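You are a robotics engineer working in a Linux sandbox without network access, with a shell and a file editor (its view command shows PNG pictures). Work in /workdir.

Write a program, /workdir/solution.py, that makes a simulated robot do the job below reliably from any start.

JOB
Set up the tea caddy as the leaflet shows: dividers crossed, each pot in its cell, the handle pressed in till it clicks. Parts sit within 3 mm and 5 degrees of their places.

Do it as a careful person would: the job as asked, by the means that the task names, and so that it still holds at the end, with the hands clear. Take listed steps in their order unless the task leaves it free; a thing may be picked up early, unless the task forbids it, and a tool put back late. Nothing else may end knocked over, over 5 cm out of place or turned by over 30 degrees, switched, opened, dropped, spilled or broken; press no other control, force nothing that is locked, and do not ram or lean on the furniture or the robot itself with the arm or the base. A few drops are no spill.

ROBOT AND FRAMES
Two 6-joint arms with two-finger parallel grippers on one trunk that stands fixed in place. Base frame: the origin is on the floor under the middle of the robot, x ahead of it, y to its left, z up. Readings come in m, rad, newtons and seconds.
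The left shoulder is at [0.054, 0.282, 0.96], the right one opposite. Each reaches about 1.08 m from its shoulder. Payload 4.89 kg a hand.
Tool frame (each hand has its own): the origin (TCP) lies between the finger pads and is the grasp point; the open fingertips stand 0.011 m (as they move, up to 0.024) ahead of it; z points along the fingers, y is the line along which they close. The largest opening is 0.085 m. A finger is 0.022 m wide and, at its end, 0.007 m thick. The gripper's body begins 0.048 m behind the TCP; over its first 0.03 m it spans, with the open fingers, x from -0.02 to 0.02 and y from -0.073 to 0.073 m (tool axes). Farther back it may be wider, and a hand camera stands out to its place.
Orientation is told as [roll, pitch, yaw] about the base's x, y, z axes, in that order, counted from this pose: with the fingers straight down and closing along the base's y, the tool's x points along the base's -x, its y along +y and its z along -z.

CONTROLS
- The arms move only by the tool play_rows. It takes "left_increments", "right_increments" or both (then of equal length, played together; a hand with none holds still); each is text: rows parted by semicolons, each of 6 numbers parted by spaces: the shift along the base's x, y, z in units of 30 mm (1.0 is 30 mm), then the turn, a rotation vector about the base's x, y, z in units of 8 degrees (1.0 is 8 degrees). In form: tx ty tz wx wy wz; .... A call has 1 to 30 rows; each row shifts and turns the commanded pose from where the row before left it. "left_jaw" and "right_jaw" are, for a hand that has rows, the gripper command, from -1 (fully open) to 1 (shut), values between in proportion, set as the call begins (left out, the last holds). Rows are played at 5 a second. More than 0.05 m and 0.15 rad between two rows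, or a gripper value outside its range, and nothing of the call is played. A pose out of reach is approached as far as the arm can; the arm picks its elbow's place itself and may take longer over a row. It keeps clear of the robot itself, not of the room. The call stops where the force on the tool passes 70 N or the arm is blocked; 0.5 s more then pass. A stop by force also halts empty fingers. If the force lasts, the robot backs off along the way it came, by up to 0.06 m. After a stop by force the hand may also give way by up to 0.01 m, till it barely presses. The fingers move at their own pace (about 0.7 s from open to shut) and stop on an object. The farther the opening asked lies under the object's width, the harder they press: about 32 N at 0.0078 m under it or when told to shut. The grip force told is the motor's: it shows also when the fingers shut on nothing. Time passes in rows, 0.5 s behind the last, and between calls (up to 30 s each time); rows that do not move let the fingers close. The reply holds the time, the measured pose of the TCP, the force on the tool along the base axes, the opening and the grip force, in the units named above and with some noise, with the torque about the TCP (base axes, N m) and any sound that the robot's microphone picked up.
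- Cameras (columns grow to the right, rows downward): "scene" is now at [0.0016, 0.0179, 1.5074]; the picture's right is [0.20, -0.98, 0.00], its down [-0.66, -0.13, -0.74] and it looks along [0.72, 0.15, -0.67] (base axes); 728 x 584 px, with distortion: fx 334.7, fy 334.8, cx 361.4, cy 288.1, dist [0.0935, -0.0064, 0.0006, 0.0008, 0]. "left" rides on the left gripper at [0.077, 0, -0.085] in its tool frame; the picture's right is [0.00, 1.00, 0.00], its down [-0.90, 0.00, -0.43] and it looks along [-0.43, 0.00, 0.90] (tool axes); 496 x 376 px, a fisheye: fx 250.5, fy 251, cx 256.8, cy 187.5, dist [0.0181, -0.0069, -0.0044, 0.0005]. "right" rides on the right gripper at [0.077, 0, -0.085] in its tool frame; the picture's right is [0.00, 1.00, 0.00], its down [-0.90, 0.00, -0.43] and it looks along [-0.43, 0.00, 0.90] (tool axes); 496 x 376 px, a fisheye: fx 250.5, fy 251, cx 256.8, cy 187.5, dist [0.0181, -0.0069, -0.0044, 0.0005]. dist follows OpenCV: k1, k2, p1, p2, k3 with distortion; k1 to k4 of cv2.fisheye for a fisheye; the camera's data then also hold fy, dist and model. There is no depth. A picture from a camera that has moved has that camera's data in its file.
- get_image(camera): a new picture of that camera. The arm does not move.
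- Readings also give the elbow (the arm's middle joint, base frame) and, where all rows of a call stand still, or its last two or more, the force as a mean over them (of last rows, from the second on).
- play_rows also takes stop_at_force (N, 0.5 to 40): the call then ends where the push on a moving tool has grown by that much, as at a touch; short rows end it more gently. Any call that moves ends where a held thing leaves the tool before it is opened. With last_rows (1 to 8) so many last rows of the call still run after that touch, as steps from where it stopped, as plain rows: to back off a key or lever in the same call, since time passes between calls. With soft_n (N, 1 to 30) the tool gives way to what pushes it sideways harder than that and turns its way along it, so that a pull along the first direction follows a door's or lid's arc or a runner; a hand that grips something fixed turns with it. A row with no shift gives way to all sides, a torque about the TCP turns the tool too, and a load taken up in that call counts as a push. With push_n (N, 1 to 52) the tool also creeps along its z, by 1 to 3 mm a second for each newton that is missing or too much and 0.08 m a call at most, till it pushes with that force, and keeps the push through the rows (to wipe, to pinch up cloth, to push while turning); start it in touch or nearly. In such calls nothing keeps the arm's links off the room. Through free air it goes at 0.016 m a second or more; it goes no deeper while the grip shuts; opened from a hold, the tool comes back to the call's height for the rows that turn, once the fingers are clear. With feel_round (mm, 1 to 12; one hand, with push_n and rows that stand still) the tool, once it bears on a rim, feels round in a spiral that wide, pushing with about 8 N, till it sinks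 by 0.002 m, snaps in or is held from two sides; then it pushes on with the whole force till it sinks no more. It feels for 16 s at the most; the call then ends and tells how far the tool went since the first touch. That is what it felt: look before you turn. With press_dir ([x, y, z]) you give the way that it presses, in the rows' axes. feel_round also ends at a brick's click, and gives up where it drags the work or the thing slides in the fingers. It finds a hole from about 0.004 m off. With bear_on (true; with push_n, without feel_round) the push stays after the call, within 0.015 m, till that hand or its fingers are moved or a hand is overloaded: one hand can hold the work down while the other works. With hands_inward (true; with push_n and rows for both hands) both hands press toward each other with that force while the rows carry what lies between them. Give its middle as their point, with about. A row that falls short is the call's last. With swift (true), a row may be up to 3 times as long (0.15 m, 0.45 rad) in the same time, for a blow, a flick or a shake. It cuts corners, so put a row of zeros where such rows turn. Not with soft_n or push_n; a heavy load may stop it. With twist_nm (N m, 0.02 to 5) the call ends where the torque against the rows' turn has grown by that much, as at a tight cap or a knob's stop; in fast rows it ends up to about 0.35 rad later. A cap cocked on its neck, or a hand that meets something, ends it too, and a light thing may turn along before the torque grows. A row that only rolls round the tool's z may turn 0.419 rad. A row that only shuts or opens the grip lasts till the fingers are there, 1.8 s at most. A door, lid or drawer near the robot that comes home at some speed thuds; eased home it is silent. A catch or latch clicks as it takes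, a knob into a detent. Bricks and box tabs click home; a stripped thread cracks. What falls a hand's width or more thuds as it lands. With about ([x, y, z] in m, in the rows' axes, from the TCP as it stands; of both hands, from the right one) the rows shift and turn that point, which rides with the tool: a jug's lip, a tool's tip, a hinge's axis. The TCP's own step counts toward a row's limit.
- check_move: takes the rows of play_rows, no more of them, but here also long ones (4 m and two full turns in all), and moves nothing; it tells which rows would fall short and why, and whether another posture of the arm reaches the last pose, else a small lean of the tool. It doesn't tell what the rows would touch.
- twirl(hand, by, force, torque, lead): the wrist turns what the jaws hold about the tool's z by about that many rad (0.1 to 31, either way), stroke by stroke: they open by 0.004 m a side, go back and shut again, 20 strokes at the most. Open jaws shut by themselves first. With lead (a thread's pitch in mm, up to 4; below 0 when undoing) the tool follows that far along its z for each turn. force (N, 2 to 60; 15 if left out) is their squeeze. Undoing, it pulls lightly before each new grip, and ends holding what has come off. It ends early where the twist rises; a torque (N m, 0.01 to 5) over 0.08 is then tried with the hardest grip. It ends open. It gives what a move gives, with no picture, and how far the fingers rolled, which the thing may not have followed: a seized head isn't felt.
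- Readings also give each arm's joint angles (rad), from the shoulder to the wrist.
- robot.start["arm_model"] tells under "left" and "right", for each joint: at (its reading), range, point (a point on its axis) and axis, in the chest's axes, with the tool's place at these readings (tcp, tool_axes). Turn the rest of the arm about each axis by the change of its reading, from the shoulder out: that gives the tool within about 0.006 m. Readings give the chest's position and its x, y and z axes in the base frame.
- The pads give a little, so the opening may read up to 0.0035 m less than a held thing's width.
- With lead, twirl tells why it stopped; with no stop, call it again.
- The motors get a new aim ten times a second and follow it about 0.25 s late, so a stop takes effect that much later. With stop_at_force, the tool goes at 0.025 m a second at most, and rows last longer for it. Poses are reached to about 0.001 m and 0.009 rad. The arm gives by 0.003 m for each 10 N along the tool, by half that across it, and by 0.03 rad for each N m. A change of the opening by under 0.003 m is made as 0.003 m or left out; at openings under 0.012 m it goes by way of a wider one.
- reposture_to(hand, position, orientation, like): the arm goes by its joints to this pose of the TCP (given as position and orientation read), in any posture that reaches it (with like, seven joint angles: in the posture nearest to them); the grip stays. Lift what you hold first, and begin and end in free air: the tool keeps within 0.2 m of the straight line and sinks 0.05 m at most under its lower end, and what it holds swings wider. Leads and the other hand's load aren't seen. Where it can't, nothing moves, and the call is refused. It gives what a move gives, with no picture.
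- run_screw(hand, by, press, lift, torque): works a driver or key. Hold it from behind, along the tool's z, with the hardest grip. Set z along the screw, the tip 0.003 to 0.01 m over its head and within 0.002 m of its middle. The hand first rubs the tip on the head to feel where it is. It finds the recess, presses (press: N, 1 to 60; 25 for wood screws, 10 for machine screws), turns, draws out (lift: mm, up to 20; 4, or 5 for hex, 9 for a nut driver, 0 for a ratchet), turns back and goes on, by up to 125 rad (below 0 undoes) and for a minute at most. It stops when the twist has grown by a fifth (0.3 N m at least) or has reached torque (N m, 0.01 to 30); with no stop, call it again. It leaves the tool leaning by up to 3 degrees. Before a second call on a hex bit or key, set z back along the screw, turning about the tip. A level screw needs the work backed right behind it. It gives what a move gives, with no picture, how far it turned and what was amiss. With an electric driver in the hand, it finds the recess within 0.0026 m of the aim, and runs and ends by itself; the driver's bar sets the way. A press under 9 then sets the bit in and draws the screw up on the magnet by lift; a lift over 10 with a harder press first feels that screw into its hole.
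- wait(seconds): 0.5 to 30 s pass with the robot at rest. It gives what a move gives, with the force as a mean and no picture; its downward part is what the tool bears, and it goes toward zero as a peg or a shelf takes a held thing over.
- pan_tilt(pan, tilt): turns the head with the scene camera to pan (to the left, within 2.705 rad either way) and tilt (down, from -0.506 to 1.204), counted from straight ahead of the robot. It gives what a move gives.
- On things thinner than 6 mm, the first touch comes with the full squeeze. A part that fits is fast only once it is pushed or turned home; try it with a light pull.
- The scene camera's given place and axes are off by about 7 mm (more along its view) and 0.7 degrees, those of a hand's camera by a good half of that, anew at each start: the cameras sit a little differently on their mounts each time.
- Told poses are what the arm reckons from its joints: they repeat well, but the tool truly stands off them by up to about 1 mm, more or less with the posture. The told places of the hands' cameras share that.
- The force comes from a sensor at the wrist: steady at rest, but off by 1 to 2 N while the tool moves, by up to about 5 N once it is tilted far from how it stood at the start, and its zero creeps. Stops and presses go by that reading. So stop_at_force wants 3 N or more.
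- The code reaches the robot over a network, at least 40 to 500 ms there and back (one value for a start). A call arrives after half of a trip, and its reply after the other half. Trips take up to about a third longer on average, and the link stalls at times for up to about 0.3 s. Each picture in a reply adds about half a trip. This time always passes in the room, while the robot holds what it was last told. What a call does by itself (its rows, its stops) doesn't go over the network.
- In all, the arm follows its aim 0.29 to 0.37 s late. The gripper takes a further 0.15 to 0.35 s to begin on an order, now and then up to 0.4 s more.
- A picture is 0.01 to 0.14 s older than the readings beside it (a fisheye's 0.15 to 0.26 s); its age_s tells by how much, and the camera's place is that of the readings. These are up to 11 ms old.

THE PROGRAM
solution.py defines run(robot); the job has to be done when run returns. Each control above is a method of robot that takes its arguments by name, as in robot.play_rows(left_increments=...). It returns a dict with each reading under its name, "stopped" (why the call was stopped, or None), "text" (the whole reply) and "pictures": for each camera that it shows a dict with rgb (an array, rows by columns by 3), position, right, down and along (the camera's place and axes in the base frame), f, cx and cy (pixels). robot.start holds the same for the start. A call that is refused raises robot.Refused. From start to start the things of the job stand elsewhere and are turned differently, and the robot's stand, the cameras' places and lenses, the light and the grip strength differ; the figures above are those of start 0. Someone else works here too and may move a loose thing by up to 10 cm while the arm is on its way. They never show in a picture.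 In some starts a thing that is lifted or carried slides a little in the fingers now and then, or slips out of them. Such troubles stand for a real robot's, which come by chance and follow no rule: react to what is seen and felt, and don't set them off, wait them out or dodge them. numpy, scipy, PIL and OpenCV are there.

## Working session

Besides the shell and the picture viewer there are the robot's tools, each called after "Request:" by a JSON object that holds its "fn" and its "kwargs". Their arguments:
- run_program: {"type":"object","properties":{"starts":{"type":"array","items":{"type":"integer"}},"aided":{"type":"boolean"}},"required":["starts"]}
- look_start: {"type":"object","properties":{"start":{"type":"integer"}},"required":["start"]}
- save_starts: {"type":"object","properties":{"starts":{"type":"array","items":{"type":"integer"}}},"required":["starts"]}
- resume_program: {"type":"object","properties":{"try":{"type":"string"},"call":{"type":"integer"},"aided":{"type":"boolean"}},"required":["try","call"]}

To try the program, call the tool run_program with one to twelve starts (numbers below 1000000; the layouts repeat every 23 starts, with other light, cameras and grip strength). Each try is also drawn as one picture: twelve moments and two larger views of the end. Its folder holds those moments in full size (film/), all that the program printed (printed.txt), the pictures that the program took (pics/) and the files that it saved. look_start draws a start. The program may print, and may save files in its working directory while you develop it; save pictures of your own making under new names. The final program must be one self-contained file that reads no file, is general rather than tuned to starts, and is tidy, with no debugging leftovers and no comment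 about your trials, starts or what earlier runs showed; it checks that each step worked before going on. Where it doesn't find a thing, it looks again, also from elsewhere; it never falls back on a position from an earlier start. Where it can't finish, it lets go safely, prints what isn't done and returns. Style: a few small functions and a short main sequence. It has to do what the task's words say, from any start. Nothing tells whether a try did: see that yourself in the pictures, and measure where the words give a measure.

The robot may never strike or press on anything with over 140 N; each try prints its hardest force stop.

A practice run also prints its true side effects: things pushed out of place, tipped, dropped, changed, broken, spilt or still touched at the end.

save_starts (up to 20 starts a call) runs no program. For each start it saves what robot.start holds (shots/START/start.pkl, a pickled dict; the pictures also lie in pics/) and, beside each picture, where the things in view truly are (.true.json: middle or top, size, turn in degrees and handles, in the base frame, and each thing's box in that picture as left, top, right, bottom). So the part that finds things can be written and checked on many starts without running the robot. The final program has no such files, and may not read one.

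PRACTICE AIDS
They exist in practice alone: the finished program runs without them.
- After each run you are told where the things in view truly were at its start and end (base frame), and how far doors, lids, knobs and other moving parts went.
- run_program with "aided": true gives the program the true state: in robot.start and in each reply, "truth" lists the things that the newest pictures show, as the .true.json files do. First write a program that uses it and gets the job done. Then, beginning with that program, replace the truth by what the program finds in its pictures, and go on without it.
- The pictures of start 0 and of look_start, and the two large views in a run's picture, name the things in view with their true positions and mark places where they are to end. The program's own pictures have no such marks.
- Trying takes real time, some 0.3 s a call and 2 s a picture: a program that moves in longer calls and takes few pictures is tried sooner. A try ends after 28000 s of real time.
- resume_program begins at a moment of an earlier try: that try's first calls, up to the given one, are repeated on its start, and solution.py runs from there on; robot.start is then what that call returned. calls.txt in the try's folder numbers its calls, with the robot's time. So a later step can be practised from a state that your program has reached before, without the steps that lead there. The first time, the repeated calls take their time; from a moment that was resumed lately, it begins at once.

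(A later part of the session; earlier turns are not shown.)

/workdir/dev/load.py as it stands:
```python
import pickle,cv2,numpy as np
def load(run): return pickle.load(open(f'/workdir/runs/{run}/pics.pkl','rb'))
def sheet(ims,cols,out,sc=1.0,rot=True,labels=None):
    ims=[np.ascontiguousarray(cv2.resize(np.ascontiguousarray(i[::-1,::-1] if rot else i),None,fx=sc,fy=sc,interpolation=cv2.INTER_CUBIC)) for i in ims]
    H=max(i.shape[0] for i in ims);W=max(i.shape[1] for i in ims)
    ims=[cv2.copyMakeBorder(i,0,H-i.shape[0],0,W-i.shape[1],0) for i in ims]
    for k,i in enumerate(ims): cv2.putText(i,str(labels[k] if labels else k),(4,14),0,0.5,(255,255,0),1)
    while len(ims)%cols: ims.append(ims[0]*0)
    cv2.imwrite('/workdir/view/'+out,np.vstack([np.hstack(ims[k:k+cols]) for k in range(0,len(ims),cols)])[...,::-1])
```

```bash
cd /workdir; cat src/f_job.py src/z_debug.py; cat dev/replay.py dev/core.py
```

```text
# ---------------------------------------------------------------- handling the parts

HANDLE_ASIDE = frame(0, -61 * MM, 8 * MM)
IN_RACK = (4 * MM, 1.5 * MM, 0.3 * MM, 0.01, 0.002, 0.02)
IN_HAND = (2 * MM, 0.5 * MM, 1 * MM, 0.004, 0.01, 0.006)
IN_CADDY = (2 * MM, 2 * MM, 2 * MM, 0.02, 0.02, 0.02)


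def pick(scene, plan):
    """Grips a part after a close look. False if it has moved, so that a new plan is needed."""
    arm, part, handling = plan.arm, plan.part, HANDLING[plan.part.shape]
    if not arm.calibrated:
        calibrate(scene, arm)
    travel(scene, arm, part.pose @ plan.rock @ plan.grip, opening=handling.take)
    if not scene.confirm(arm, part.carrier or part):
        return False
    if part.carrier:
        scene.refine(scene.views[-1], part, IN_RACK, part.pose)
    grasp = level(part.pose) @ plan.rock @ plan.grip
    if clearance(scene, part, grasp, handling.take) < MM:
        return False
    approach(arm, grasp, part.points[:, 2].max() + 0.018 - grasp[2, 3] + fingertip(handling.width))
    if not arm.feel(grasp) and arm.pose[2, 3] > grasp[2, 3] + 4 * MM:
        raise Mishap(f"the fingers met something on the way to the {part.name}")
    arm.go(opening=0.0, still=5)
    note('gripped', arm, part)  # dbg
    if not holds_on(arm, part):
        raise Mishap(f"the {part.name} is not between the fingers")
    short = apply(inv(arm.pose), grasp[:3, 3])
    part.carrier, part.local = arm, frame(short[0], 0, short[2]) @ inv(plan.grip)
    return True


def level(pose):
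    return frame(*pose[:3, 3], yaw=heading(pose))


def approach(arm, goal, height):
    """Goes to this height over a goal. The arm skips tiny turns, so it comes by way of a larger one."""
    near = raised(goal, height)
    if not arm.go(raised(near, 6 * MM) @ frame(yaw=0.03), near, step=0.025):
        raise Mishap(f"the {arm.hand} hand was stopped")


def place(scene, plan):
    """Carries the held part to its place, lowers it until it rests, and lets go."""
    arm, part, handling = plan.arm, plan.part, HANDLING[plan.part.shape]
    depth = handling.depth if plan.carrier is scene.caddy else 0.0

    def goal():
        return (level(plan.carrier.pose) @ plan.place if plan.carrier else plan.place) @ inv(part.local)

    for attempt in range(5):
        travel(scene, arm, goal())
        if plan.carrier and not scene.confirm(arm, plan.carrier):
            continue
        view = scene.views[-1] if plan.carrier else scene.look(arm)
        scene.refine(view, part, IN_HAND, arm.pose)
        if depth and part.shape is not POT:
            approach(arm, goal(), depth + 0.016)
            if not scene.confirm(arm, plan.carrier):
                continue
            scene.refine(scene.views[-1], part, IN_HAND, arm.pose)
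        approach(arm, goal(), depth + 0.005)
        arm.feel(raised(goal(), -4 * MM))
        note('lowered', arm, part, goal())  # dbg
        if depth and part.shape is HANDLE:
            press(arm, goal())
        if arm.pose[2, 3] - goal()[2, 3] < 6 * MM:
            part.ride(plan.carrier)
            part.slot = plan.place.round(6)
            arm.go(opening=handling.leave, still=4)
            travel(scene, arm, arm.aim)
            return
    raise Mishap(f"the {part.name} did not go in")


def press(arm, goal):
    for force in (15, 25, 38):
        arm.go(raised(goal, -0.015), step=2 * MM, still=1, stop_at_force=force)
        note('lowered', arm, None, goal)  # dbg


def move(scene, plan):
    """Carries out a plan and checks the outcome. True if the part stands where it was to go."""
    arm, part = plan.arm, plan.part
    note('plan', plan)  # dbg
    if not pick(scene, plan):
        return False
    place(scene, plan)
    scene.confirm(arm, plan.carrier or part)
    if plan.carrier:
        scene.refine(scene.views[-1], part, IN_CADDY, part.pose)
    return True


def bring(scene, part, carrier, place):
    for _ in range(6):
        plan = plan_move(scene, part, carrier, place)
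        if move(scene, plan) and plan.carrier is carrier:
            return
    raise Stuck(f"the {part.name} could not be put in its place")


def run(robot):
    scene = Scene(robot)
    note('scene', scene)  # dbg
    survey(scene)
    for part in scene.parts:
        if part.shape is LONG:
            bring(scene, scene.parts[-1], scene.rack, HANDLE_ASIDE)
        bring(scene, part, scene.caddy, part.home)
    for arm in scene.arms:
        travel(scene, arm, arm.rest)


# ---- development only
import pickle, time, traceback
LOG = dict(calls=[], notes=[])
STATE = dict(n=0, t=0.0, truth={}, robot=None)


def fmt(T):
    return '(%.1f %.1f %.1f | %.2f %.2f %.2f)' % (*T[:3, 3] * 1e3, *Rotation.from_matrix(T[:3, :3]).as_euler('xyz', degrees=True))


def note(kind, *a):
    say = lambda *t: print('[%d %.1fs cpu%.0f]' % (STATE['n'], STATE['t'], time.process_time()), *t, flush=True)
    if kind == 'go':
        arm, goal, opt = a
        r, h = arm.reply, arm.hand
        extra = {k: v for k, v in r.items() if not k.startswith(('left_', 'right_', 'chest', 'head', 'left joints', 'right joints')) and k not in ('text', 'time_s', 'stopped', 'truth', 'pictures')}
        say('  go', h[0], fmt(goal @ DOWN), 'err', np.round((arm.pose - goal)[:3, 3] * 1e3, 1), np.round(turn_between(goal, arm.pose) * 1e3), 'F', r[h + '_ft_force'], 'T', r[h + '_wrist_torque'], 'w %.1f' % (arm.opening * 1e3), r[h + '_grasp_force'], opt or '', r['stopped'] or '', extra or '')
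    elif kind == 'match':
        views, thing, score, pose, radius = a
        say('  match', thing.name, 'r%.2f' % radius, '%.2f' % score, fmt(pose), 'd', np.round((pose - thing.pose)[:3, 3] * 1e3, 1))
    elif kind == 'view':
        a[0].number = len(a[1].views) - 1
        say('view', a[0].number, a[0].arm.hand)
    elif kind == 'refine':
        view, part, score = a
        say('  refine', part.name, '%.2f' % score, fmt(part.pose), 'local', fmt(inv(part.local) @ DOWN if isinstance(part.carrier, Arm) else part.local))
    elif kind == 'calibrated':
        say('calibrated', a[0].hand, fmt(a[0].correction), 'caddy', fmt(a[1].pose), np.round(a[2], 2))
    elif kind == 'lettering':
        if a[1] is not None: say('lettering', a[0], '%.3f' % a[1], 'heading %.1f' % np.degrees(a[2]))
    elif kind == 'plan':
        p = a[0]
        say('PLAN', p.part.name, p.arm.hand, 'cost %.2f' % p.cost, 'grip', fmt(p.rock @ p.grip @ DOWN), 'to', p.carrier and p.carrier.name, fmt(p.place))
    elif kind == 'gripped':
        say('gripped', a[1].name, 'w %.1f' % (a[0].opening * 1e3))
    elif kind == 'lowered':
        say('lowered to %.1f mm over its seat' % ((a[0].pose - a[2])[2, 3] * 1e3))
    elif kind == 'scene':
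        STATE['scene'] = a[0]
    elif kind == 'say':
        say(*a)
    else:
        LOG['notes'].append((kind, STATE['n'], a))
    if kind in ('view', 'match', 'refine') and 'hook' in STATE:
        STATE['hook'](kind, *a)


class Recorder:
    def __init__(self, robot):
        self.robot, self.start, self.Refused = robot, robot.start, robot.Refused
        LOG['start'] = dict(robot.start)

    def __getattr__(self, name):
        def call(**kw):
            reply = getattr(self.robot, name)(**kw)
            STATE['n'] += 1
            STATE['t'] = reply.get('time_s', STATE['t'])
            LOG['calls'].append((name, kw, dict(reply)))
            return reply
        return call


real_run = run


def run(robot):
    try:
        real_run(Recorder(robot))
    except Exception:
        print(traceback.format_exc())
    if not STATE.get('replay'):
        pickle.dump(LOG, open('log.pkl', 'wb'))
"""from replay import *; scene=replay('006_start3', upto=N)"""
import glob,pickle,sys,json,io,contextlib
for _f in sorted(glob.glob('/workdir/src/[a-z]_*.py')): exec(compile(open(_f).read(),_f,'exec'))
from load import sheet
class End(BaseException): pass
def logof(name):
    return pickle.load(open(glob.glob(f'/workdir/runs/{name}*/log.pkl')[0],'rb'))
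def replay(name,upto=10**9,quiet=True,hook=None):
    log=logof(name); STATE.update(n=0,t=0.,replay=True); LOG['calls'].clear(); LOG['notes'].clear()
    STATE.pop('hook',None)
    if hook: STATE['hook']=hook
    class R:
        start=log['start']; replay=True; i=0
        class Refused(Exception): pass
        def __getattr__(s,n):
            def call(**kw):
                if R.i>=min(upto,len(log['calls'])): raise End
                nm,k,rep=log['calls'][R.i]; R.i+=1
                if nm!=n: print('DIVERGED at',R.i,nm,n,file=sys.stderr); raise End
                return rep
            return call
    with contextlib.redirect_stdout(io.StringIO() if quiet else sys.stdout):
        try: run(R())
        except End: pass
    return STATE['scene']
def overlay(view,things,sc=2,gain=1.3,mask=False):
    im=cv2.resize(np.clip(view.rgb*gain,0,255).astype(np.uint8),None,fx=sc,fy=sc,interpolation=cv2.INTER_CUBIC)
    if mask:
        m=cv2.resize(view.free.astype(np.uint8),None,fx=sc,fy=sc,interpolation=cv2.INTER_NEAREST)
        cv2.drawContours(im,cv2.findContours(m,cv2.RETR_LIST,cv2.CHAIN_APPROX_NONE)[0],-1,(255,0,255),1)
    for t in things:
        for q in visible_outline(view,t.shape,t.pose,[o for o in things if o is not t])[1]:
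            x,y=np.round((q+0.5)*sc-0.5).astype(int); im[max(y,0):y+1+(sc>2),max(x,0):x+1+(sc>2)]=(0,255,255)
    return im
import glob
for _f in sorted(glob.glob('/workdir/src/[a-y]_*.py')): exec(compile(open(_f).read(),_f,'exec'))
class FakeArm:
    def __init__(s,read,h,pic,correction=None):
        s.opening=read[h+'_width']; s.correction=np.eye(4) if correction is None else correction
        T=frame(*read[h+'_position'],*read[h+'_orientation'])@DOWN
        s.mount=inv(T)@View(pic).told
def overlay(view,things,sc=3,gain=1.3):
    im=cv2.resize(np.clip(view.rgb*gain,0,255).astype(np.uint8),None,fx=sc,fy=sc,interpolation=cv2.INTER_CUBIC)
    m=cv2.resize(view.free.astype(np.uint8),None,fx=sc,fy=sc,interpolation=cv2.INTER_NEAREST)
    cv2.drawContours(im,cv2.findContours(m,cv2.RETR_LIST,cv2.CHAIN_APPROX_NONE)[0],-1,(255,0,255),1)
    for t in things:
        if t.pose is None: continue
        for q in visible_outline(view,t.shape,t.pose,[o for o in things if o is not t and o.pose is not None])[1]:
            x,y=np.round((q+0.5)*sc-0.5).astype(int); im[max(y,0):y+1+(sc>2),max(x,0):x+1+(sc>2)]=(0,255,255)
    return im
def note(*a): pass
import pickle,json,time,sys
def truth(s):
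    tr={}
    for c in('scene','left','right'):
        for t in json.load(open(f'/workdir/shots/{s}/pics/000_{c}.true.json'))['things']: tr[t['name']]=t
    return tr
def true_scene(s):
    class R: start=pickle.load(open(f'/workdir/shots/{s}/start.pkl','rb'))
    sc=Scene(R); tr=truth(s)
    P=lambda n: frame(*tr[n]['centre'][:2],.74,yaw=tr[n]['yaw']*DEG)
    sc.caddy.pose=P('tea caddy'); sc.rack.pose=P('caddy handle')@frame(y=-0.051)
    assert norm(sc.parts[-1].pose[:2,3]-tr['caddy handle']['centre'][:2])<0.004
    for p in sc.parts:
        if p.shape is POT: p.pose=P(p.name)@frame(yaw=-tr[p.name]['yaw']*DEG)
    return sc
```

```bash
cd /workdir; ls runs runs/008_start3; sed -n 130,400p runs/008_start3/printed.txt | cut -c1-230
```

```text
runs:
003_start3
004_start3
005_start3
006_start3
007_start3
008_start3

runs/008_start3:
calls.txt
film
film.png
log.pkl
pics
printed.txt
solution.py
[63 130.3s cpu21] PLAN cardamom pot left cost 0.87 grip (-6.8 3.9 83.2 | 0.00 -20.00 -30.00) to caddy (59.0 29.5 10.0 | 0.00 0.00 105.00)
[64 134.4s cpu21]   go l (863.2 -101.5 848.0 | -0.09 -20.03 -30.15) err [ 0.1 -0.6 -0.5] [3. 2. 2.] F [0.0, -0.1, -0.1] T [0.02, 0.0, 0.01] w 58.3 0.1 {'left_jaw': -0.3647058823529412}  
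[65 134.4s cpu21] view 22 left
[65 134.4s cpu21]   match ginger pot r0.02 0.78 (778.6 -94.6 741.2 | 0.01 0.02 -8.91) d [-0.5 -1.4 -0.2]
[65 134.4s cpu21]   match cardamom pot r0.02 0.54 (867.9 -104.6 740.4 | -0.02 -0.07 2.25) d [-2.   0.9  0.1]
[66 136.4s cpu21]   go l (861.0 -101.0 854.8 | 0.00 -20.00 -27.75) err [-0.3  0.1  0.1] [2. 4. 2.] F [0.3, -0.2, -0.1] T [0.04, 0.05, 0.01] w 58.3 0.0   
[67 138.9s cpu21]   go l (861.0 -101.0 823.6 | 0.00 -20.00 -27.75) err [0.2 0.1 0.2] [1. 3. 2.] F [-0.2, -0.8, 0.1] T [0.14, 0.0, 0.03] w 58.3 0.1 {'stop_at_force': 5}  
[68 141.2s cpu21]   go l (861.0 -101.0 823.6 | 0.00 -20.00 -27.75) err [0.2 0.2 0.3] [3. 2. 3.] F [-0.2, -0.7, 0.0] T [0.13, -0.01, 0.04] w 37.7 36.2 {'left_jaw': 1.0}  
[68 141.2s cpu21] gripped cardamom pot w 37.7
[69 144.4s cpu21]   go l (846.0 40.2 908.0 | 0.00 -20.00 -11.46) err [-0.4  0.4 -0.1] [0. 2. 3.] F [0.2, -0.5, -1.1] T [0.09, 0.02, 0.01] w 37.7 36.4   
[70 144.4s cpu21] view 23 left
[70 144.4s cpu21]   match caddy r0.02 0.84 (819.9 95.0 740.5 | -0.09 -0.02 -86.35) d [-0.5 -0.8 -0.4]
[70 144.4s cpu21]   refine cardamom pot 0.56 (853.9 39.0 824.6 | -0.57 -1.07 18.70) local (-5.8 3.4 83.5 | -0.05 -18.67 -29.97)
[71 146.6s cpu21]   go l (846.5 39.3 881.0 | -0.05 -18.67 -11.32) err [ 0.3 -0.8 -0.3] [ 4. -2.  2.] F [-0.2, -0.5, -0.9] T [0.08, -0.02, 0.02] w 37.7 36.6   
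[72 150.1s cpu21]   go l (846.5 39.3 830.0 | -0.05 -18.67 -11.32) err [0.8 0.4 4.3] [ 3. -7.  2.] F [-0.6, -0.5, 0.6] T [0.09, -0.07, 0.03] w 37.7 36.6 {'stop_at_force': 5} stopped in row 14 (left hand): the force on the tool chan
[72 150.1s cpu21] lowered to 0.3 mm over its seat
[73 152.0s cpu22]   go l (847.3 39.7 834.3 | 0.23 -19.02 -11.29) err [ 0.   0.  -0.1] [0. 0. 0.] F [-0.2, -0.5, 0.2] T [0.08, -0.01, 0.02] w 46.4 0.1 {'left_jaw': -0.08235294117647052}  
[74 154.1s cpu22]   go l (847.3 39.7 860.9 | 0.23 -19.02 -11.29) err [-0.1  0.  -0. ] [-0. -0. -0.] F [0.0, -0.9, -0.8] T [0.12, -0.03, 0.03] w 46.4 0.1   
[75 154.1s cpu22] view 24 left
[75 154.1s cpu22]   match caddy r0.02 0.76 (820.2 95.3 740.6 | -0.07 0.03 -86.35) d [0.3 0.3 0.1]
[75 154.1s cpu22]   refine cardamom pot 0.65 (853.7 37.9 751.5 | -0.84 -0.41 18.77) local (59.4 29.7 10.9 | -0.89 -0.46 105.12)
[75 154.1s cpu22] PLAN sugar pot left cost 0.04 grip (0.0 0.0 80.8 | 0.00 0.00 -30.00) to caddy (0.0 29.5 10.0 | 0.00 0.00 75.00)
[76 157.0s cpu22]   go l (692.9 -28.5 847.2 | -0.22 -0.09 -27.71) err [-0.4  0.1  0.3] [ 2.  3. -0.] F [0.2, -0.4, -0.2] T [0.07, 0.04, -0.01] w 58.3 0.1 {'left_jaw': -0.3647058823529412}  
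[77 157.0s cpu22] view 25 left
[77 157.0s cpu22]   match sugar pot r0.02 0.72 (692.1 -27.9 740.4 | -0.05 -0.22 -0.46) d [-0.8  0.9  0.3]
[78 158.9s cpu22]   go l (692.1 -27.9 854.9 | 0.00 0.00 -30.46) err [ 0.4  0.1 -0.1] [-2.  4. -4.] F [-0.8, -0.2, 0.1] T [0.03, -0.11, 0.0] w 58.3 0.1   
[79 161.6s cpu22]   go l (692.1 -27.9 821.2 | 0.00 0.00 -30.46) err [0.5 0.5 0.4] [-2.  4. -4.] F [-0.9, -0.6, -0.2] T [0.08, -0.11, 0.01] w 58.3 0.1 {'stop_at_force': 5}  
[80 163.9s cpu22]   go l (692.1 -27.9 821.2 | 0.00 0.00 -30.46) err [0.4 0.4 0.6] [-2.  4. -2.] F [-0.4, -0.7, 0.0] T [0.1, -0.06, 0.0] w 38.0 36.9 {'left_jaw': 1.0}  
[80 163.9s cpu22] gripped sugar pot w 38.0
[81 167.5s cpu22]   go l (849.7 97.1 918.7 | 0.00 0.00 -41.35) err [-0.   0.4 -0.6] [-2.  2.  3.] F [-0.9, -0.6, -0.7] T [0.08, -0.14, 0.0] w 38.0 36.2   
[82 167.5s cpu22] view 26 left
[82 167.5s cpu23]   match caddy r0.02 0.73 (820.4 95.2 740.9 | -0.02 -0.09 -86.42) d [ 0.2 -0.1  0.3]
[82 167.5s cpu23]   refine sugar pot 0.61 (849.4 97.0 838.0 | -0.67 -0.75 -11.19) local (1.3 -0.4 80.1 | 0.03 0.99 -30.00)
[83 169.9s cpu23]   go l (851.0 96.4 878.0 | 0.03 0.99 -41.42) err [-0.  -0.6 -0.2] [1. 2. 1.] F [0.0, -0.5, -0.3] T [0.07, 0.0, 0.01] w 38.0 36.9   
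[84 173.3s cpu23]   go l (851.0 96.4 827.0 | 0.03 0.99 -41.42) err [ 0.4 -0.6  4.8] [-1.  0. -0.] F [-0.4, -0.7, 0.2] T [0.07, -0.08, 0.0] w 38.0 37.0 {'stop_at_force': 5} stopped in row 14 (left hand): the force on the tool chang
[84 173.3s cpu23] lowered to 0.8 mm over its seat
[85 175.2s cpu23]   go l (851.4 95.8 831.8 | 0.00 0.97 -41.42) err [0. 0. 0.] [0. 0. 0.] F [-0.7, -0.7, 0.5] T [0.1, -0.09, 0.0] w 46.7 0.0 {'left_jaw': -0.08235294117647052}  
[86 177.4s cpu23]   go l (851.4 95.8 861.3 | 0.00 0.97 -41.42) err [0.1 0.  0.4] [ 0.  0. -0.] F [0.0, 0.1, -0.1] T [-0.01, 0.02, -0.01] w 46.7 0.0   
[87 177.4s cpu23] view 27 left
[87 177.4s cpu23]   match ginger pot r0.02 0.77 (780.2 -92.8 741.8 | 0.15 -0.04 -9.30) d [1.6 1.9 0.5]
[87 177.4s cpu24]   match caddy r0.02 0.68 (820.7 95.3 740.7 | -0.03 -0.09 -86.41) d [ 0.3  0.1 -0.2]
[87 177.4s cpu24]   refine sugar pot 0.73 (850.7 96.3 751.7 | -0.35 -0.60 -11.42) local (0.9 30.1 11.0 | -0.25 -0.61 74.99)
[87 177.4s cpu24] PLAN tea pot left cost 0.05 grip (0.0 0.0 80.8 | 0.00 0.00 -30.00) to caddy (-59.0 29.5 10.0 | 0.00 0.00 75.00)
[88 180.0s cpu24]   go l (701.4 57.7 847.1 | -0.10 0.04 -22.59) err [-0.   0.5 -0.4] [-1. -1.  3.] F [0.4, -0.6, -0.1] T [0.09, 0.06, 0.0] w 57.7 0.1 {'left_jaw': -0.3647058823529412}  
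[89 180.0s cpu24] view 28 left
[89 180.0s cpu24]   match tea pot r0.02 0.69 (700.9 58.1 740.6 | -0.08 -0.08 4.90) d [-0.4  0.5  0.5]
[90 181.8s cpu24]   go l (700.9 58.1 855.0 | 0.00 0.00 -25.10) err [-0.5 -0.1 -0. ] [-2.  1. -2.] F [0.2, -0.5, 0.2] T [0.07, 0.04, 0.0] w 57.7 0.0   
[91 184.6s cpu24]   go l (700.9 58.1 821.4 | 0.00 0.00 -25.10) err [ 0.6 -0.1  0.7] [-2.  1. -2.] F [0.3, -0.1, 0.1] T [0.01, 0.04, 0.02] w 57.7 0.1 {'stop_at_force': 5}  
[92 186.9s cpu24]   go l (700.9 58.1 821.4 | 0.00 0.00 -25.10) err [ 0.6 -0.2  0.8] [-2.  1. -2.] F [0.1, -0.1, 0.4] T [-0.01, 0.02, 0.02] w 37.7 36.3 {'left_jaw': 1.0}  
[92 186.9s cpu24] gripped tea pot w 37.7
[93 190.2s cpu24]   go l (846.9 155.6 919.1 | 0.00 0.00 -41.41) err [-0.1 -0.8 -0.6] [-2.  2.  4.] F [-0.9, -0.4, -0.8] T [0.05, -0.12, 0.01] w 37.7 36.5   
[94 190.2s cpu24] view 29 left
[94 190.2s cpu24]   match caddy r0.02 0.62 (820.7 95.1 740.6 | -0.03 -0.12 -86.43) d [ 0.  -0.3 -0.1]
[94 190.2s cpu24]   refine tea pot 0.63 (846.5 154.8 837.3 | -0.55 -0.55 -11.19) local (1.1 -0.8 81.2 | 0.03 0.75 -30.00)
[95 192.6s cpu24]   go l (847.4 154.8 878.8 | 0.03 0.75 -41.43) err [0.9 0.5 0. ] [-2.  3.  4.] F [-0.1, 0.0, -0.3] T [0.0, -0.01, 0.0] w 37.7 36.6   
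[96 196.0s cpu24]   go l (847.4 154.8 827.8 | 0.03 0.75 -41.43) err [-0.9  0.2  4.7] [-3.  1.  4.] F [0.1, -0.5, 1.1] T [0.04, -0.05, 0.02] w 37.7 36.2 {'stop_at_force': 5} stopped in row 14 (left hand): the force on the tool chan
[96 196.0s cpu24] lowered to 0.7 mm over its seat
[97 197.9s cpu24]   go l (846.5 155.0 832.5 | -0.11 0.69 -41.20) err [0. 0. 0.] [0. 0. 0.] F [0.1, -0.4, 0.6] T [0.05, 0.01, 0.0] w 46.4 0.1 {'left_jaw': -0.08235294117647052}  
[98 200.0s cpu24]   go l (846.5 155.0 861.0 | -0.11 0.69 -41.20) err [-0.1  0.1 -0.1] [0. 0. 0.] F [0.0, -0.2, -0.3] T [0.02, 0.01, 0.0] w 46.4 0.0   
[99 200.0s cpu24] view 30 left
[99 200.0s cpu25]   match caddy r0.02 0.61 (820.8 95.0 740.6 | -0.02 -0.10 -86.43) d [ 0.1 -0.1  0.1]
[99 200.0s cpu25]   refine tea pot 0.65 (845.8 155.7 751.7 | -0.25 -1.04 -11.19) local (-59.0 28.8 11.2 | -0.14 -1.03 75.23)
[99 200.0s cpu25] PLAN milk powder pot left cost 1.64 grip (-14.2 3.8 82.5 | 0.00 -40.00 -15.00) to caddy (59.0 -29.5 10.0 | 0.00 0.00 90.00)
[100 203.3s cpu25]   go l (941.8 -108.2 846.3 | -0.14 -40.03 -24.49) err [-0.7  0.5  0.1] [2. 3. 2.] F [0.3, -0.6, -0.5] T [0.09, 0.0, 0.02] w 58.3 0.1 {'left_jaw': -0.3647058823529412}  
[101 203.3s cpu25] view 31 left
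[101 203.3s cpu25]   match milk powder pot r0.02 0.58 (953.9 -114.0 740.0 | 0.04 0.03 -6.85) d [-1.2  0.5 -0.3]
[102 205.2s cpu25]   go l (940.3 -108.5 854.4 | 0.00 -40.00 -21.85) err [ 0.4 -0.3  0.4] [-1.  5. -2.] F [0.0, -1.0, 0.0] T [0.15, 0.0, 0.07] w 58.3 0.1   
[103 207.9s cpu25]   go l (940.3 -108.5 822.5 | 0.00 -40.00 -21.85) err [ 0.1 -0.5 -0.1] [-1.  5. -2.] F [0.4, -0.3, 0.0] T [0.07, 0.02, 0.0] w 58.3 0.0 {'stop_at_force': 5}  
[104 210.2s cpu25]   go l (940.3 -108.5 822.5 | 0.00 -40.00 -21.85) err [ 0.1 -0.5 -0.1] [-2.  4. -1.] F [-0.1, -0.6, 0.4] T [0.08, 0.01, 0.05] w 37.7 36.8 {'left_jaw': 1.0}  
[104 210.2s cpu25] gripped milk powder pot w 37.7
[105 213.7s cpu25]   go l (780.9 37.1 919.9 | 0.00 -40.00 -11.43) err [-0.3  0.3  0.5] [ 1.  5. -4.] F [0.7, -0.8, -0.6] T [0.15, 0.08, 0.04] w 37.7 36.7   
[106 213.7s cpu25] view 32 left
[106 213.7s cpu25]   match ginger pot r0.02 0.76 (778.3 -94.2 741.1 | 0.18 0.04 -9.27) d [-1.9 -1.4 -0.7]
[106 213.7s cpu26]   match caddy r0.02 0.78 (819.8 95.4 740.2 | -0.06 -0.12 -86.41) d [-0.9  0.4 -0.4]
[106 213.7s cpu26]   refine milk powder pot 0.66 (793.8 34.8 838.5 | -0.12 -0.20 3.39) local (-12.7 3.2 82.0 | 0.08 -39.49 -15.08)
[107 216.1s cpu26]   go l (781.2 37.1 879.2 | 0.08 -39.49 -11.48) err [ 1.   0.7 -1. ] [ 0.  0. -5.] F [0.0, -0.2, -0.4] T [0.07, 0.03, -0.01] w 37.7 36.8   
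[108 219.8s cpu26]   go l (781.2 37.1 828.2 | 0.08 -39.49 -11.48) err [-0.7 -1.1  4.2] [-2. -4. -7.] F [-0.2, -0.8, 0.9] T [0.15, 0.02, 0.08] w 37.7 36.5 {'stop_at_force': 5} stopped in row 14 (left hand): the force on the tool ch
[108 219.8s cpu26] lowered to 0.2 mm over its seat
[109 221.5s cpu26]   go l (780.5 36.0 832.4 | 0.00 -39.71 -11.80) err [-0.1  0.   0. ] [-0. -2. -0.] F [-0.2, -0.9, 0.6] T [0.15, 0.02, 0.07] w 46.4 0.0 {'left_jaw': -0.08235294117647052}  
[110 223.7s cpu26]   go l (780.4 36.0 858.3 | -0.00 -39.71 -11.80) err [ 0.3 -0.4 -0.2] [-0. -0. -0.] F [0.4, -0.6, -1.0] T [0.08, -0.04, 0.02] w 46.4 0.0   
[111 223.7s cpu26] view 33 left
[111 223.7s cpu26]   match caddy r0.02 0.73 (819.5 95.6 740.4 | -0.17 -0.18 -86.48) d [-0.3  0.2  0.2]
[111 223.7s cpu26]   refine milk powder pot 0.67 (790.9 34.0 751.1 | 0.05 0.61 3.15) local (59.8 -32.4 10.5 | 0.23 0.44 89.63)
[111 223.7s cpu26] PLAN coffee pot left cost 1.06 grip (-11.0 3.0 83.3 | -0.00 -30.00 -15.00) to caddy (0.0 -29.5 10.0 | 0.00 0.00 75.00)
[112 226.5s cpu26]   go l (957.5 45.5 847.6 | 0.05 -30.02 -7.45) err [0.  0.7 0.2] [ 4. -0.  1.] F [-0.3, -0.4, -0.5] T [0.08, -0.07, 0.02] w 58.3 0.1 {'left_jaw': -0.3647058823529412}  
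[113 226.5s cpu26] view 34 left
[113 226.5s cpu26]   match coffee pot r0.02 0.02 (969.3 45.2 740.2 | 0.07 -0.05 10.28) d [ 0.5  1.1 -0.2]
[113 226.5s cpu27]   match coffee pot r0.13 0.58 (980.1 -42.2 741.0 | 0.15 -0.01 6.13) d [ 11.3 -86.3   0.6]
[113 226.5s cpu27] PLAN coffee pot left cost 1.59 grip (-14.2 3.8 82.5 | 0.00 -40.00 -15.00) to caddy (0.0 -29.5 10.0 | 0.00 0.00 75.00)
[114 228.9s cpu27]   go l (965.7 -40.2 847.1 | 0.20 -39.97 -9.00) err [ 0.  -0.7 -0.5] [4. 1. 1.] F [0.5, 0.0, -0.5] T [0.04, 0.02, -0.03] w 58.3 0.0 {'left_jaw': -0.3647058823529412}  
[115 228.9s cpu27] view 35 left
[115 228.9s cpu27]   match coffee pot r0.02 0.62 (982.3 -43.8 740.3 | 0.03 0.00 8.61) d [ 2.2 -1.6 -0.8]
[116 230.8s cpu27]   go l (967.7 -42.2 854.7 | 0.00 -40.00 -6.39) err [-0.4  0.3  0.6] [-0. -2.  2.] F [0.6, -0.8, -0.5] T [0.13, 0.02, 0.05] w 58.3 0.0   
[117 233.5s cpu27]   go l (967.7 -42.2 822.8 | 0.00 -40.00 -6.39) err [-0.1  0.5 -0.3] [-0. -3.  2.] F [0.2, -0.2, 0.2] T [0.05, 0.05, 0.0] w 58.3 0.1 {'stop_at_force': 5}  
[118 235.6s cpu27]   go l (967.7 -42.2 822.8 | 0.00 -40.00 -6.39) err [-0.1  0.5 -0.2] [-0. -2. -0.] F [0.3, -0.3, 0.1] T [0.1, 0.03, 0.02] w 37.7 37.1 {'left_jaw': 1.0}  
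[118 235.6s cpu27] gripped coffee pot w 37.7
[119 239.2s cpu27]   go l (776.7 100.4 919.4 | -0.00 -40.00 -26.48) err [-0.  -0.1 -0.1] [ 0. -3.  4.] F [0.1, -1.0, -1.3] T [0.15, -0.05, 0.08] w 37.7 36.2   
[120 239.2s cpu27] view 36 left
[120 239.2s cpu28]   match caddy r0.02 0.81 (819.9 95.8 740.3 | -0.07 -0.17 -86.38) d [ 0.5  0.2 -0.1]
[120 239.2s cpu28]   refine coffee pot 0.56 (789.6 94.0 837.5 | -0.11 -0.46 -11.19) local (-13.2 3.5 81.9 | 0.10 -39.69 -15.10)
[121 241.5s cpu28]   go l (778.3 100.0 879.2 | 0.10 -39.69 -26.47) err [ 0.2 -0.1  0.3] [4. 2. 0.] F [0.0, -0.9, -0.5] T [0.15, 0.02, 0.08] w 37.7 36.7   
[122 245.1s cpu28]   go l (778.3 100.0 828.2 | 0.10 -39.69 -26.47) err [ 0.8 -0.4  4.3] [ 3. -2.  0.] F [-0.3, -1.5, 0.2] T [0.22, -0.03, 0.14] w 37.7 36.9 {'stop_at_force': 5} stopped in row 14 (left hand): the force on the tool 
[122 245.1s cpu28] lowered to 0.3 mm over its seat
[123 247.0s cpu28]   go l (779.1 99.6 832.5 | 0.40 -39.71 -26.64) err [0. 0. 0.] [0. 0. 0.] F [0.0, -1.8, 0.3] T [0.23, 0.01, 0.14] w 46.7 0.0 {'left_jaw': -0.08235294117647052}  
[124 249.1s cpu28]   go l (779.1 99.6 858.9 | 0.40 -39.71 -26.64) err [-0.3  0.3 -0.4] [-0. -0. -0.] F [0.5, -1.1, -0.4] T [0.14, 0.01, 0.04] w 46.7 0.0   
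[125 249.1s cpu28] view 37 left
[125 249.1s cpu28]   match caddy r0.02 0.80 (819.8 96.1 740.5 | -0.18 -0.07 -86.34) d [-0.2  0.2  0.2]
[125 249.1s cpu28]   refine coffee pot 0.58 (788.9 95.2 751.4 | 0.40 0.39 -11.32) local (-1.1 -30.9 10.8 | 0.51 0.24 75.02)
[125 249.1s cpu28] PLAN ginger pot left cost 0.37 grip (0.0 0.0 80.8 | 0.00 0.00 -15.00) to caddy (-59.0 -29.5 10.0 | 0.00 0.00 60.00)
[126 253.1s cpu28]   go l (778.3 -94.4 848.2 | 0.16 0.09 -24.27) err [-0.1 -0.4  0.7] [ 2. -1.  2.] F [-0.1, -0.4, 0.0] T [0.03, -0.02, 0.01] w 58.9 0.0 {'left_jaw': -0.3647058823529412}  
[127 253.1s cpu28] view 38 left
[127 253.1s cpu28]   match ginger pot r0.02 0.74 (778.4 -95.2 741.1 | 0.03 -0.08 -9.17) d [ 0.1 -1.  -0. ]
[128 254.9s cpu28]   go l (778.4 -95.2 855.5 | 0.00 0.00 -24.17) err [0.2 0.3 0.5] [-1. -2.  2.] F [-0.2, -0.3, 0.2] T [0.02, -0.03, 0.0] w 58.9 0.2   
[129 258.5s cpu28]   go l (778.4 -95.2 821.9 | 0.00 0.00 -24.17) err [ 0.3  0.3 -1.1] [-1. -2.  2.] F [0.2, -0.5, 0.6] T [0.06, 0.03, 0.01] w 58.9 0.1 {'stop_at_force': 5}  
[130 260.9s cpu28]   go l (778.4 -95.2 821.9 | 0.00 0.00 -24.17) err [ 0.3  0.3 -1. ] [ 1. -3.  2.] F [0.0, -0.3, 0.4] T [0.05, 0.01, 0.01] w 38.0 37.1 {'left_jaw': 1.0}  
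[130 260.9s cpu28] gripped ginger pot w 38.0
[131 264.6s cpu29]   go l (786.7 153.0 917.1 | 0.00 0.00 -41.34) err [-0.1 -0.4  0.2] [-2.  1.  1.] F [-0.3, -0.6, -0.6] T [0.07, -0.05, 0.0] w 38.0 36.2   
[132 264.6s cpu29] view 39 left
[132 264.6s cpu29]   match caddy r0.02 0.82 (821.0 95.2 740.4 | -0.01 -0.16 -86.47) d [ 1.2 -0.8 -0.1]
[132 264.6s cpu29]   refine ginger pot 0.68 (786.3 152.5 838.2 | -0.40 -0.66 -26.31) local (1.2 -0.3 79.1 | 0.10 0.74 -15.00)
[133 266.9s cpu29]   go l (788.8 151.5 876.5 | 0.10 0.74 -41.46) err [-0.3  0.1 -0.2] [-3.  2. -0.] F [-0.2, -0.1, -1.1] T [0.01, -0.02, 0.01] w 38.0 36.8   
[134 270.2s cpu29]   go l (788.8 151.5 825.5 | 0.10 0.74 -41.46) err [0.  0.1 5.7] [-3.  2. -0.] F [0.2, 0.2, 1.1] T [-0.06, 0.02, 0.0] w 38.0 36.3 {'stop_at_force': 5} stopped in row 14 (left hand): the force on the tool changed 
[134 270.2s cpu29] lowered to 1.7 mm over its seat
[135 272.2s cpu29]   go l (788.8 151.6 831.2 | -0.11 0.69 -41.48) err [0. 0. 0.] [0. 0. 0.] F [0.1, 0.2, 0.4] T [-0.04, 0.02, -0.01] w 46.7 0.0 {'left_jaw': -0.08235294117647052}  
[136 274.3s cpu29]   go l (788.8 151.6 861.4 | -0.11 0.69 -41.48) err [0.1 0.1 0. ] [ 0.  0. -0.] F [0.6, -0.6, -0.8] T [0.09, 0.09, -0.01] w 46.7 0.0   
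[137 274.3s cpu29] view 40 left
[137 274.3s cpu29]   match caddy r0.02 0.81 (821.1 95.3 740.4 | 0.14 -0.20 -86.43) d [ 0.1  0.1 -0. ]
[137 274.3s cpu29]   refine ginger pot 0.68 (788.1 151.9 752.1 | -0.36 -0.62 -26.45) local (-58.5 -29.4 12.0 | -0.26 -0.40 59.98)
[137 274.3s cpu29] PLAN handle left cost 0.25 grip (0.0 0.0 112.2 | 0.00 0.00 0.00) to caddy (0.0 0.0 16.0 | 0.00 0.00 0.00)
[138 277.0s cpu29]   go l (792.1 263.1 895.8 | 0.19 -0.38 -0.49) err [-0.5  0.5 -0.1] [-1.  5.  1.] F [0.2, -0.2, -0.3] T [0.03, 0.04, 0.0] w 35.7 0.1 {'left_jaw': 0.15294117647058825}  
[139 277.0s cpu29] view 41 left
[139 277.0s cpu30]   match rack r0.02 0.89 (791.0 322.9 740.2 | -0.07 0.29 -0.41) d [-1.2 -1.1 -1.4]
[139 277.0s cpu30]   refine handle 0.87 (791.7 262.2 747.4 | 0.09 -0.39 -0.41) local (1.1 -60.7 7.2 | 0.16 -0.68 -0.01)
[140 279.0s cpu30]   go l (791.7 262.2 902.3 | 0.00 0.00 -0.41) err [ 0.6 -0.4 -0. ] [2. 2. 1.] F [-0.2, -0.1, 0.0] T [0.01, -0.02, 0.0] w 35.7 0.1   
[141 282.1s cpu30]   go l (791.7 262.2 859.6 | 0.00 0.00 -0.41) err [-0.8 -0.7 -0. ] [ 2. -0.  1.] F [-0.2, -0.3, 0.6] T [0.05, -0.02, 0.0] w 35.7 0.1 {'stop_at_force': 5}  
[142 284.4s cpu30]   go l (791.7 262.2 859.6 | 0.00 0.00 -0.41) err [-0.8 -0.7  0.1] [ 2. -0.  0.] F [-0.3, -0.1, 0.8] T [0.01, -0.05, -0.02] w 18.0 36.8 {'left_jaw': 1.0}  
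[142 284.4s cpu30] gripped handle w 18.0
[143 289.2s cpu30]   go l (821.1 96.1 952.1 | 0.00 0.00 -86.43) err [-0.4  0.6 -0.2] [ 2.  0. -3.] F [0.1, 0.1, -0.3] T [-0.02, 0.02, 0.0] w 18.0 36.5   
[144 289.2s cpu30] view 42 left
[144 289.2s cpu30]   match caddy r0.02 0.67 (820.4 95.7 740.8 | 0.11 -0.11 -86.70) d [-0.8  0.4  0.4]
[144 289.2s cpu30]   refine handle 0.71 (820.4 96.9 839.9 | 0.05 0.20 -86.55) local (-0.1 0.4 112.0 | -0.05 -0.08 -0.02)
[145 291.5s cpu30]   go l (820.7 95.9 914.8 | -0.05 -0.08 -86.72) err [ 0.4 -0.3  0.1] [3. 1. 1.] F [-0.5, -0.6, 0.4] T [0.09, -0.06, 0.0] w 18.0 37.1   
[146 291.5s cpu30] view 43 left
[146 291.5s cpu30]   match caddy r0.02 0.68 (820.4 95.6 740.7 | 0.16 -0.11 -86.48) d [ 0.  -0.1 -0. ]
[146 291.5s cpu31]   refine handle 0.70 (820.5 95.7 803.3 | -0.04 0.11 -86.61) local (-0.1 0.5 111.6 | -0.08 0.00 -0.07)
[147 293.6s cpu31]   go l (820.9 95.8 903.4 | -0.08 0.00 -86.55) err [ 0.2 -0.1 -0.1] [ 2.  1. -0.] F [-0.4, -0.2, -0.8] T [0.02, -0.06, 0.03] w 18.0 36.8   
[148 296.3s cpu31]   go l (820.9 95.8 864.4 | -0.08 0.00 -86.55) err [0.2 0.  6.5] [-0.  1. -0.] F [-0.9, -0.3, 0.8] T [0.02, -0.11, -0.01] w 17.7 36.6 {'stop_at_force': 5} stopped in row 10 (left hand): the force on the tool chan
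[148 296.3s cpu31] lowered to 2.5 mm over its seat
[149 298.2s cpu31]   go l (820.9 95.8 853.4 | -0.08 0.00 -86.55) err [ 0.3 -0.1 17.5] [ 0. -1. -0.] F [-0.3, -0.4, 0.9] T [0.04, -0.15, -0.01] w 17.7 36.6 {'stop_at_force': 15} stopped in row 7 (left hand): the force on the tool c
[149 298.2s cpu31] lowered to 2.5 mm over its seat
[150 300.5s cpu31]   go l (820.9 95.8 853.4 | -0.08 0.00 -86.55) err [-0.1 -0.3 16.2] [ 2. -1. -2.] F [-1.6, -0.3, 0.0] T [0.06, -0.18, -0.01] w 17.7 37.0 {'stop_at_force': 25} stopped in row 8 (left hand): the force on the tool c
[150 300.5s cpu31] lowered to 1.2 mm over its seat
[151 303.2s cpu31]   go l (820.9 95.8 853.4 | -0.08 0.00 -86.55) err [-0.3 -0.4 15. ] [ 0. -5. -3.] F [-6.2, 1.2, 26.8] T [0.13, 0.12, -0.02] w 17.7 36.7 {'stop_at_force': 38}  
[151 303.2s cpu31] lowered to 0.0 mm over its seat
[152 305.9s cpu31]   go l (820.9 95.8 853.4 | -0.08 0.00 -86.55) err [-0.4 -0.3 15.1] [ 0. -5. -3.] F [-0.3, -0.7, 0.2] T [0.08, -0.04, 0.0] w 32.5 0.0 {'left_jaw': 0.24705882352941178}  
[153 308.3s cpu31]   go l (820.5 95.5 903.8 | -0.08 0.00 -86.55) err [  0.1  -0.1 -15. ] [-0.  4.  5.] F [0.1, -0.4, -0.8] T [0.06, 0.01, -0.01] w 32.5 0.1   
[154 308.3s cpu31] view 44 left
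[154 308.3s cpu31]   match caddy r0.02 0.68 (820.8 95.5 741.0 | 0.15 -0.11 -86.43) d [ 0.4 -0.1  0.2]
[154 308.3s cpu31]   refine handle 0.73 (821.0 93.3 757.6 | 0.19 -0.93 -86.39) local (2.2 0.2 16.6 | 0.05 -0.82 0.04)
[155 313.5s cpu31]   go l (431.2 370.5 1046.0 | 0.00 0.00 13.25) err [ 0.1 -0.6  0.6] [-5.  1. -1.] F [-0.1, -0.6, -0.7] T [0.09, -0.02, -0.02] w 32.5 0.1   
[156 314.8s cpu31]   go r (316.9 -692.5 1138.7 | 0.00 0.00 -67.54) err [-0.3  0.6  0.4] [-2. -1.  5.] F [0.3, 0.8, 0.0] T [-0.13, 0.03, -0.01] w 85.3 0.0   
```

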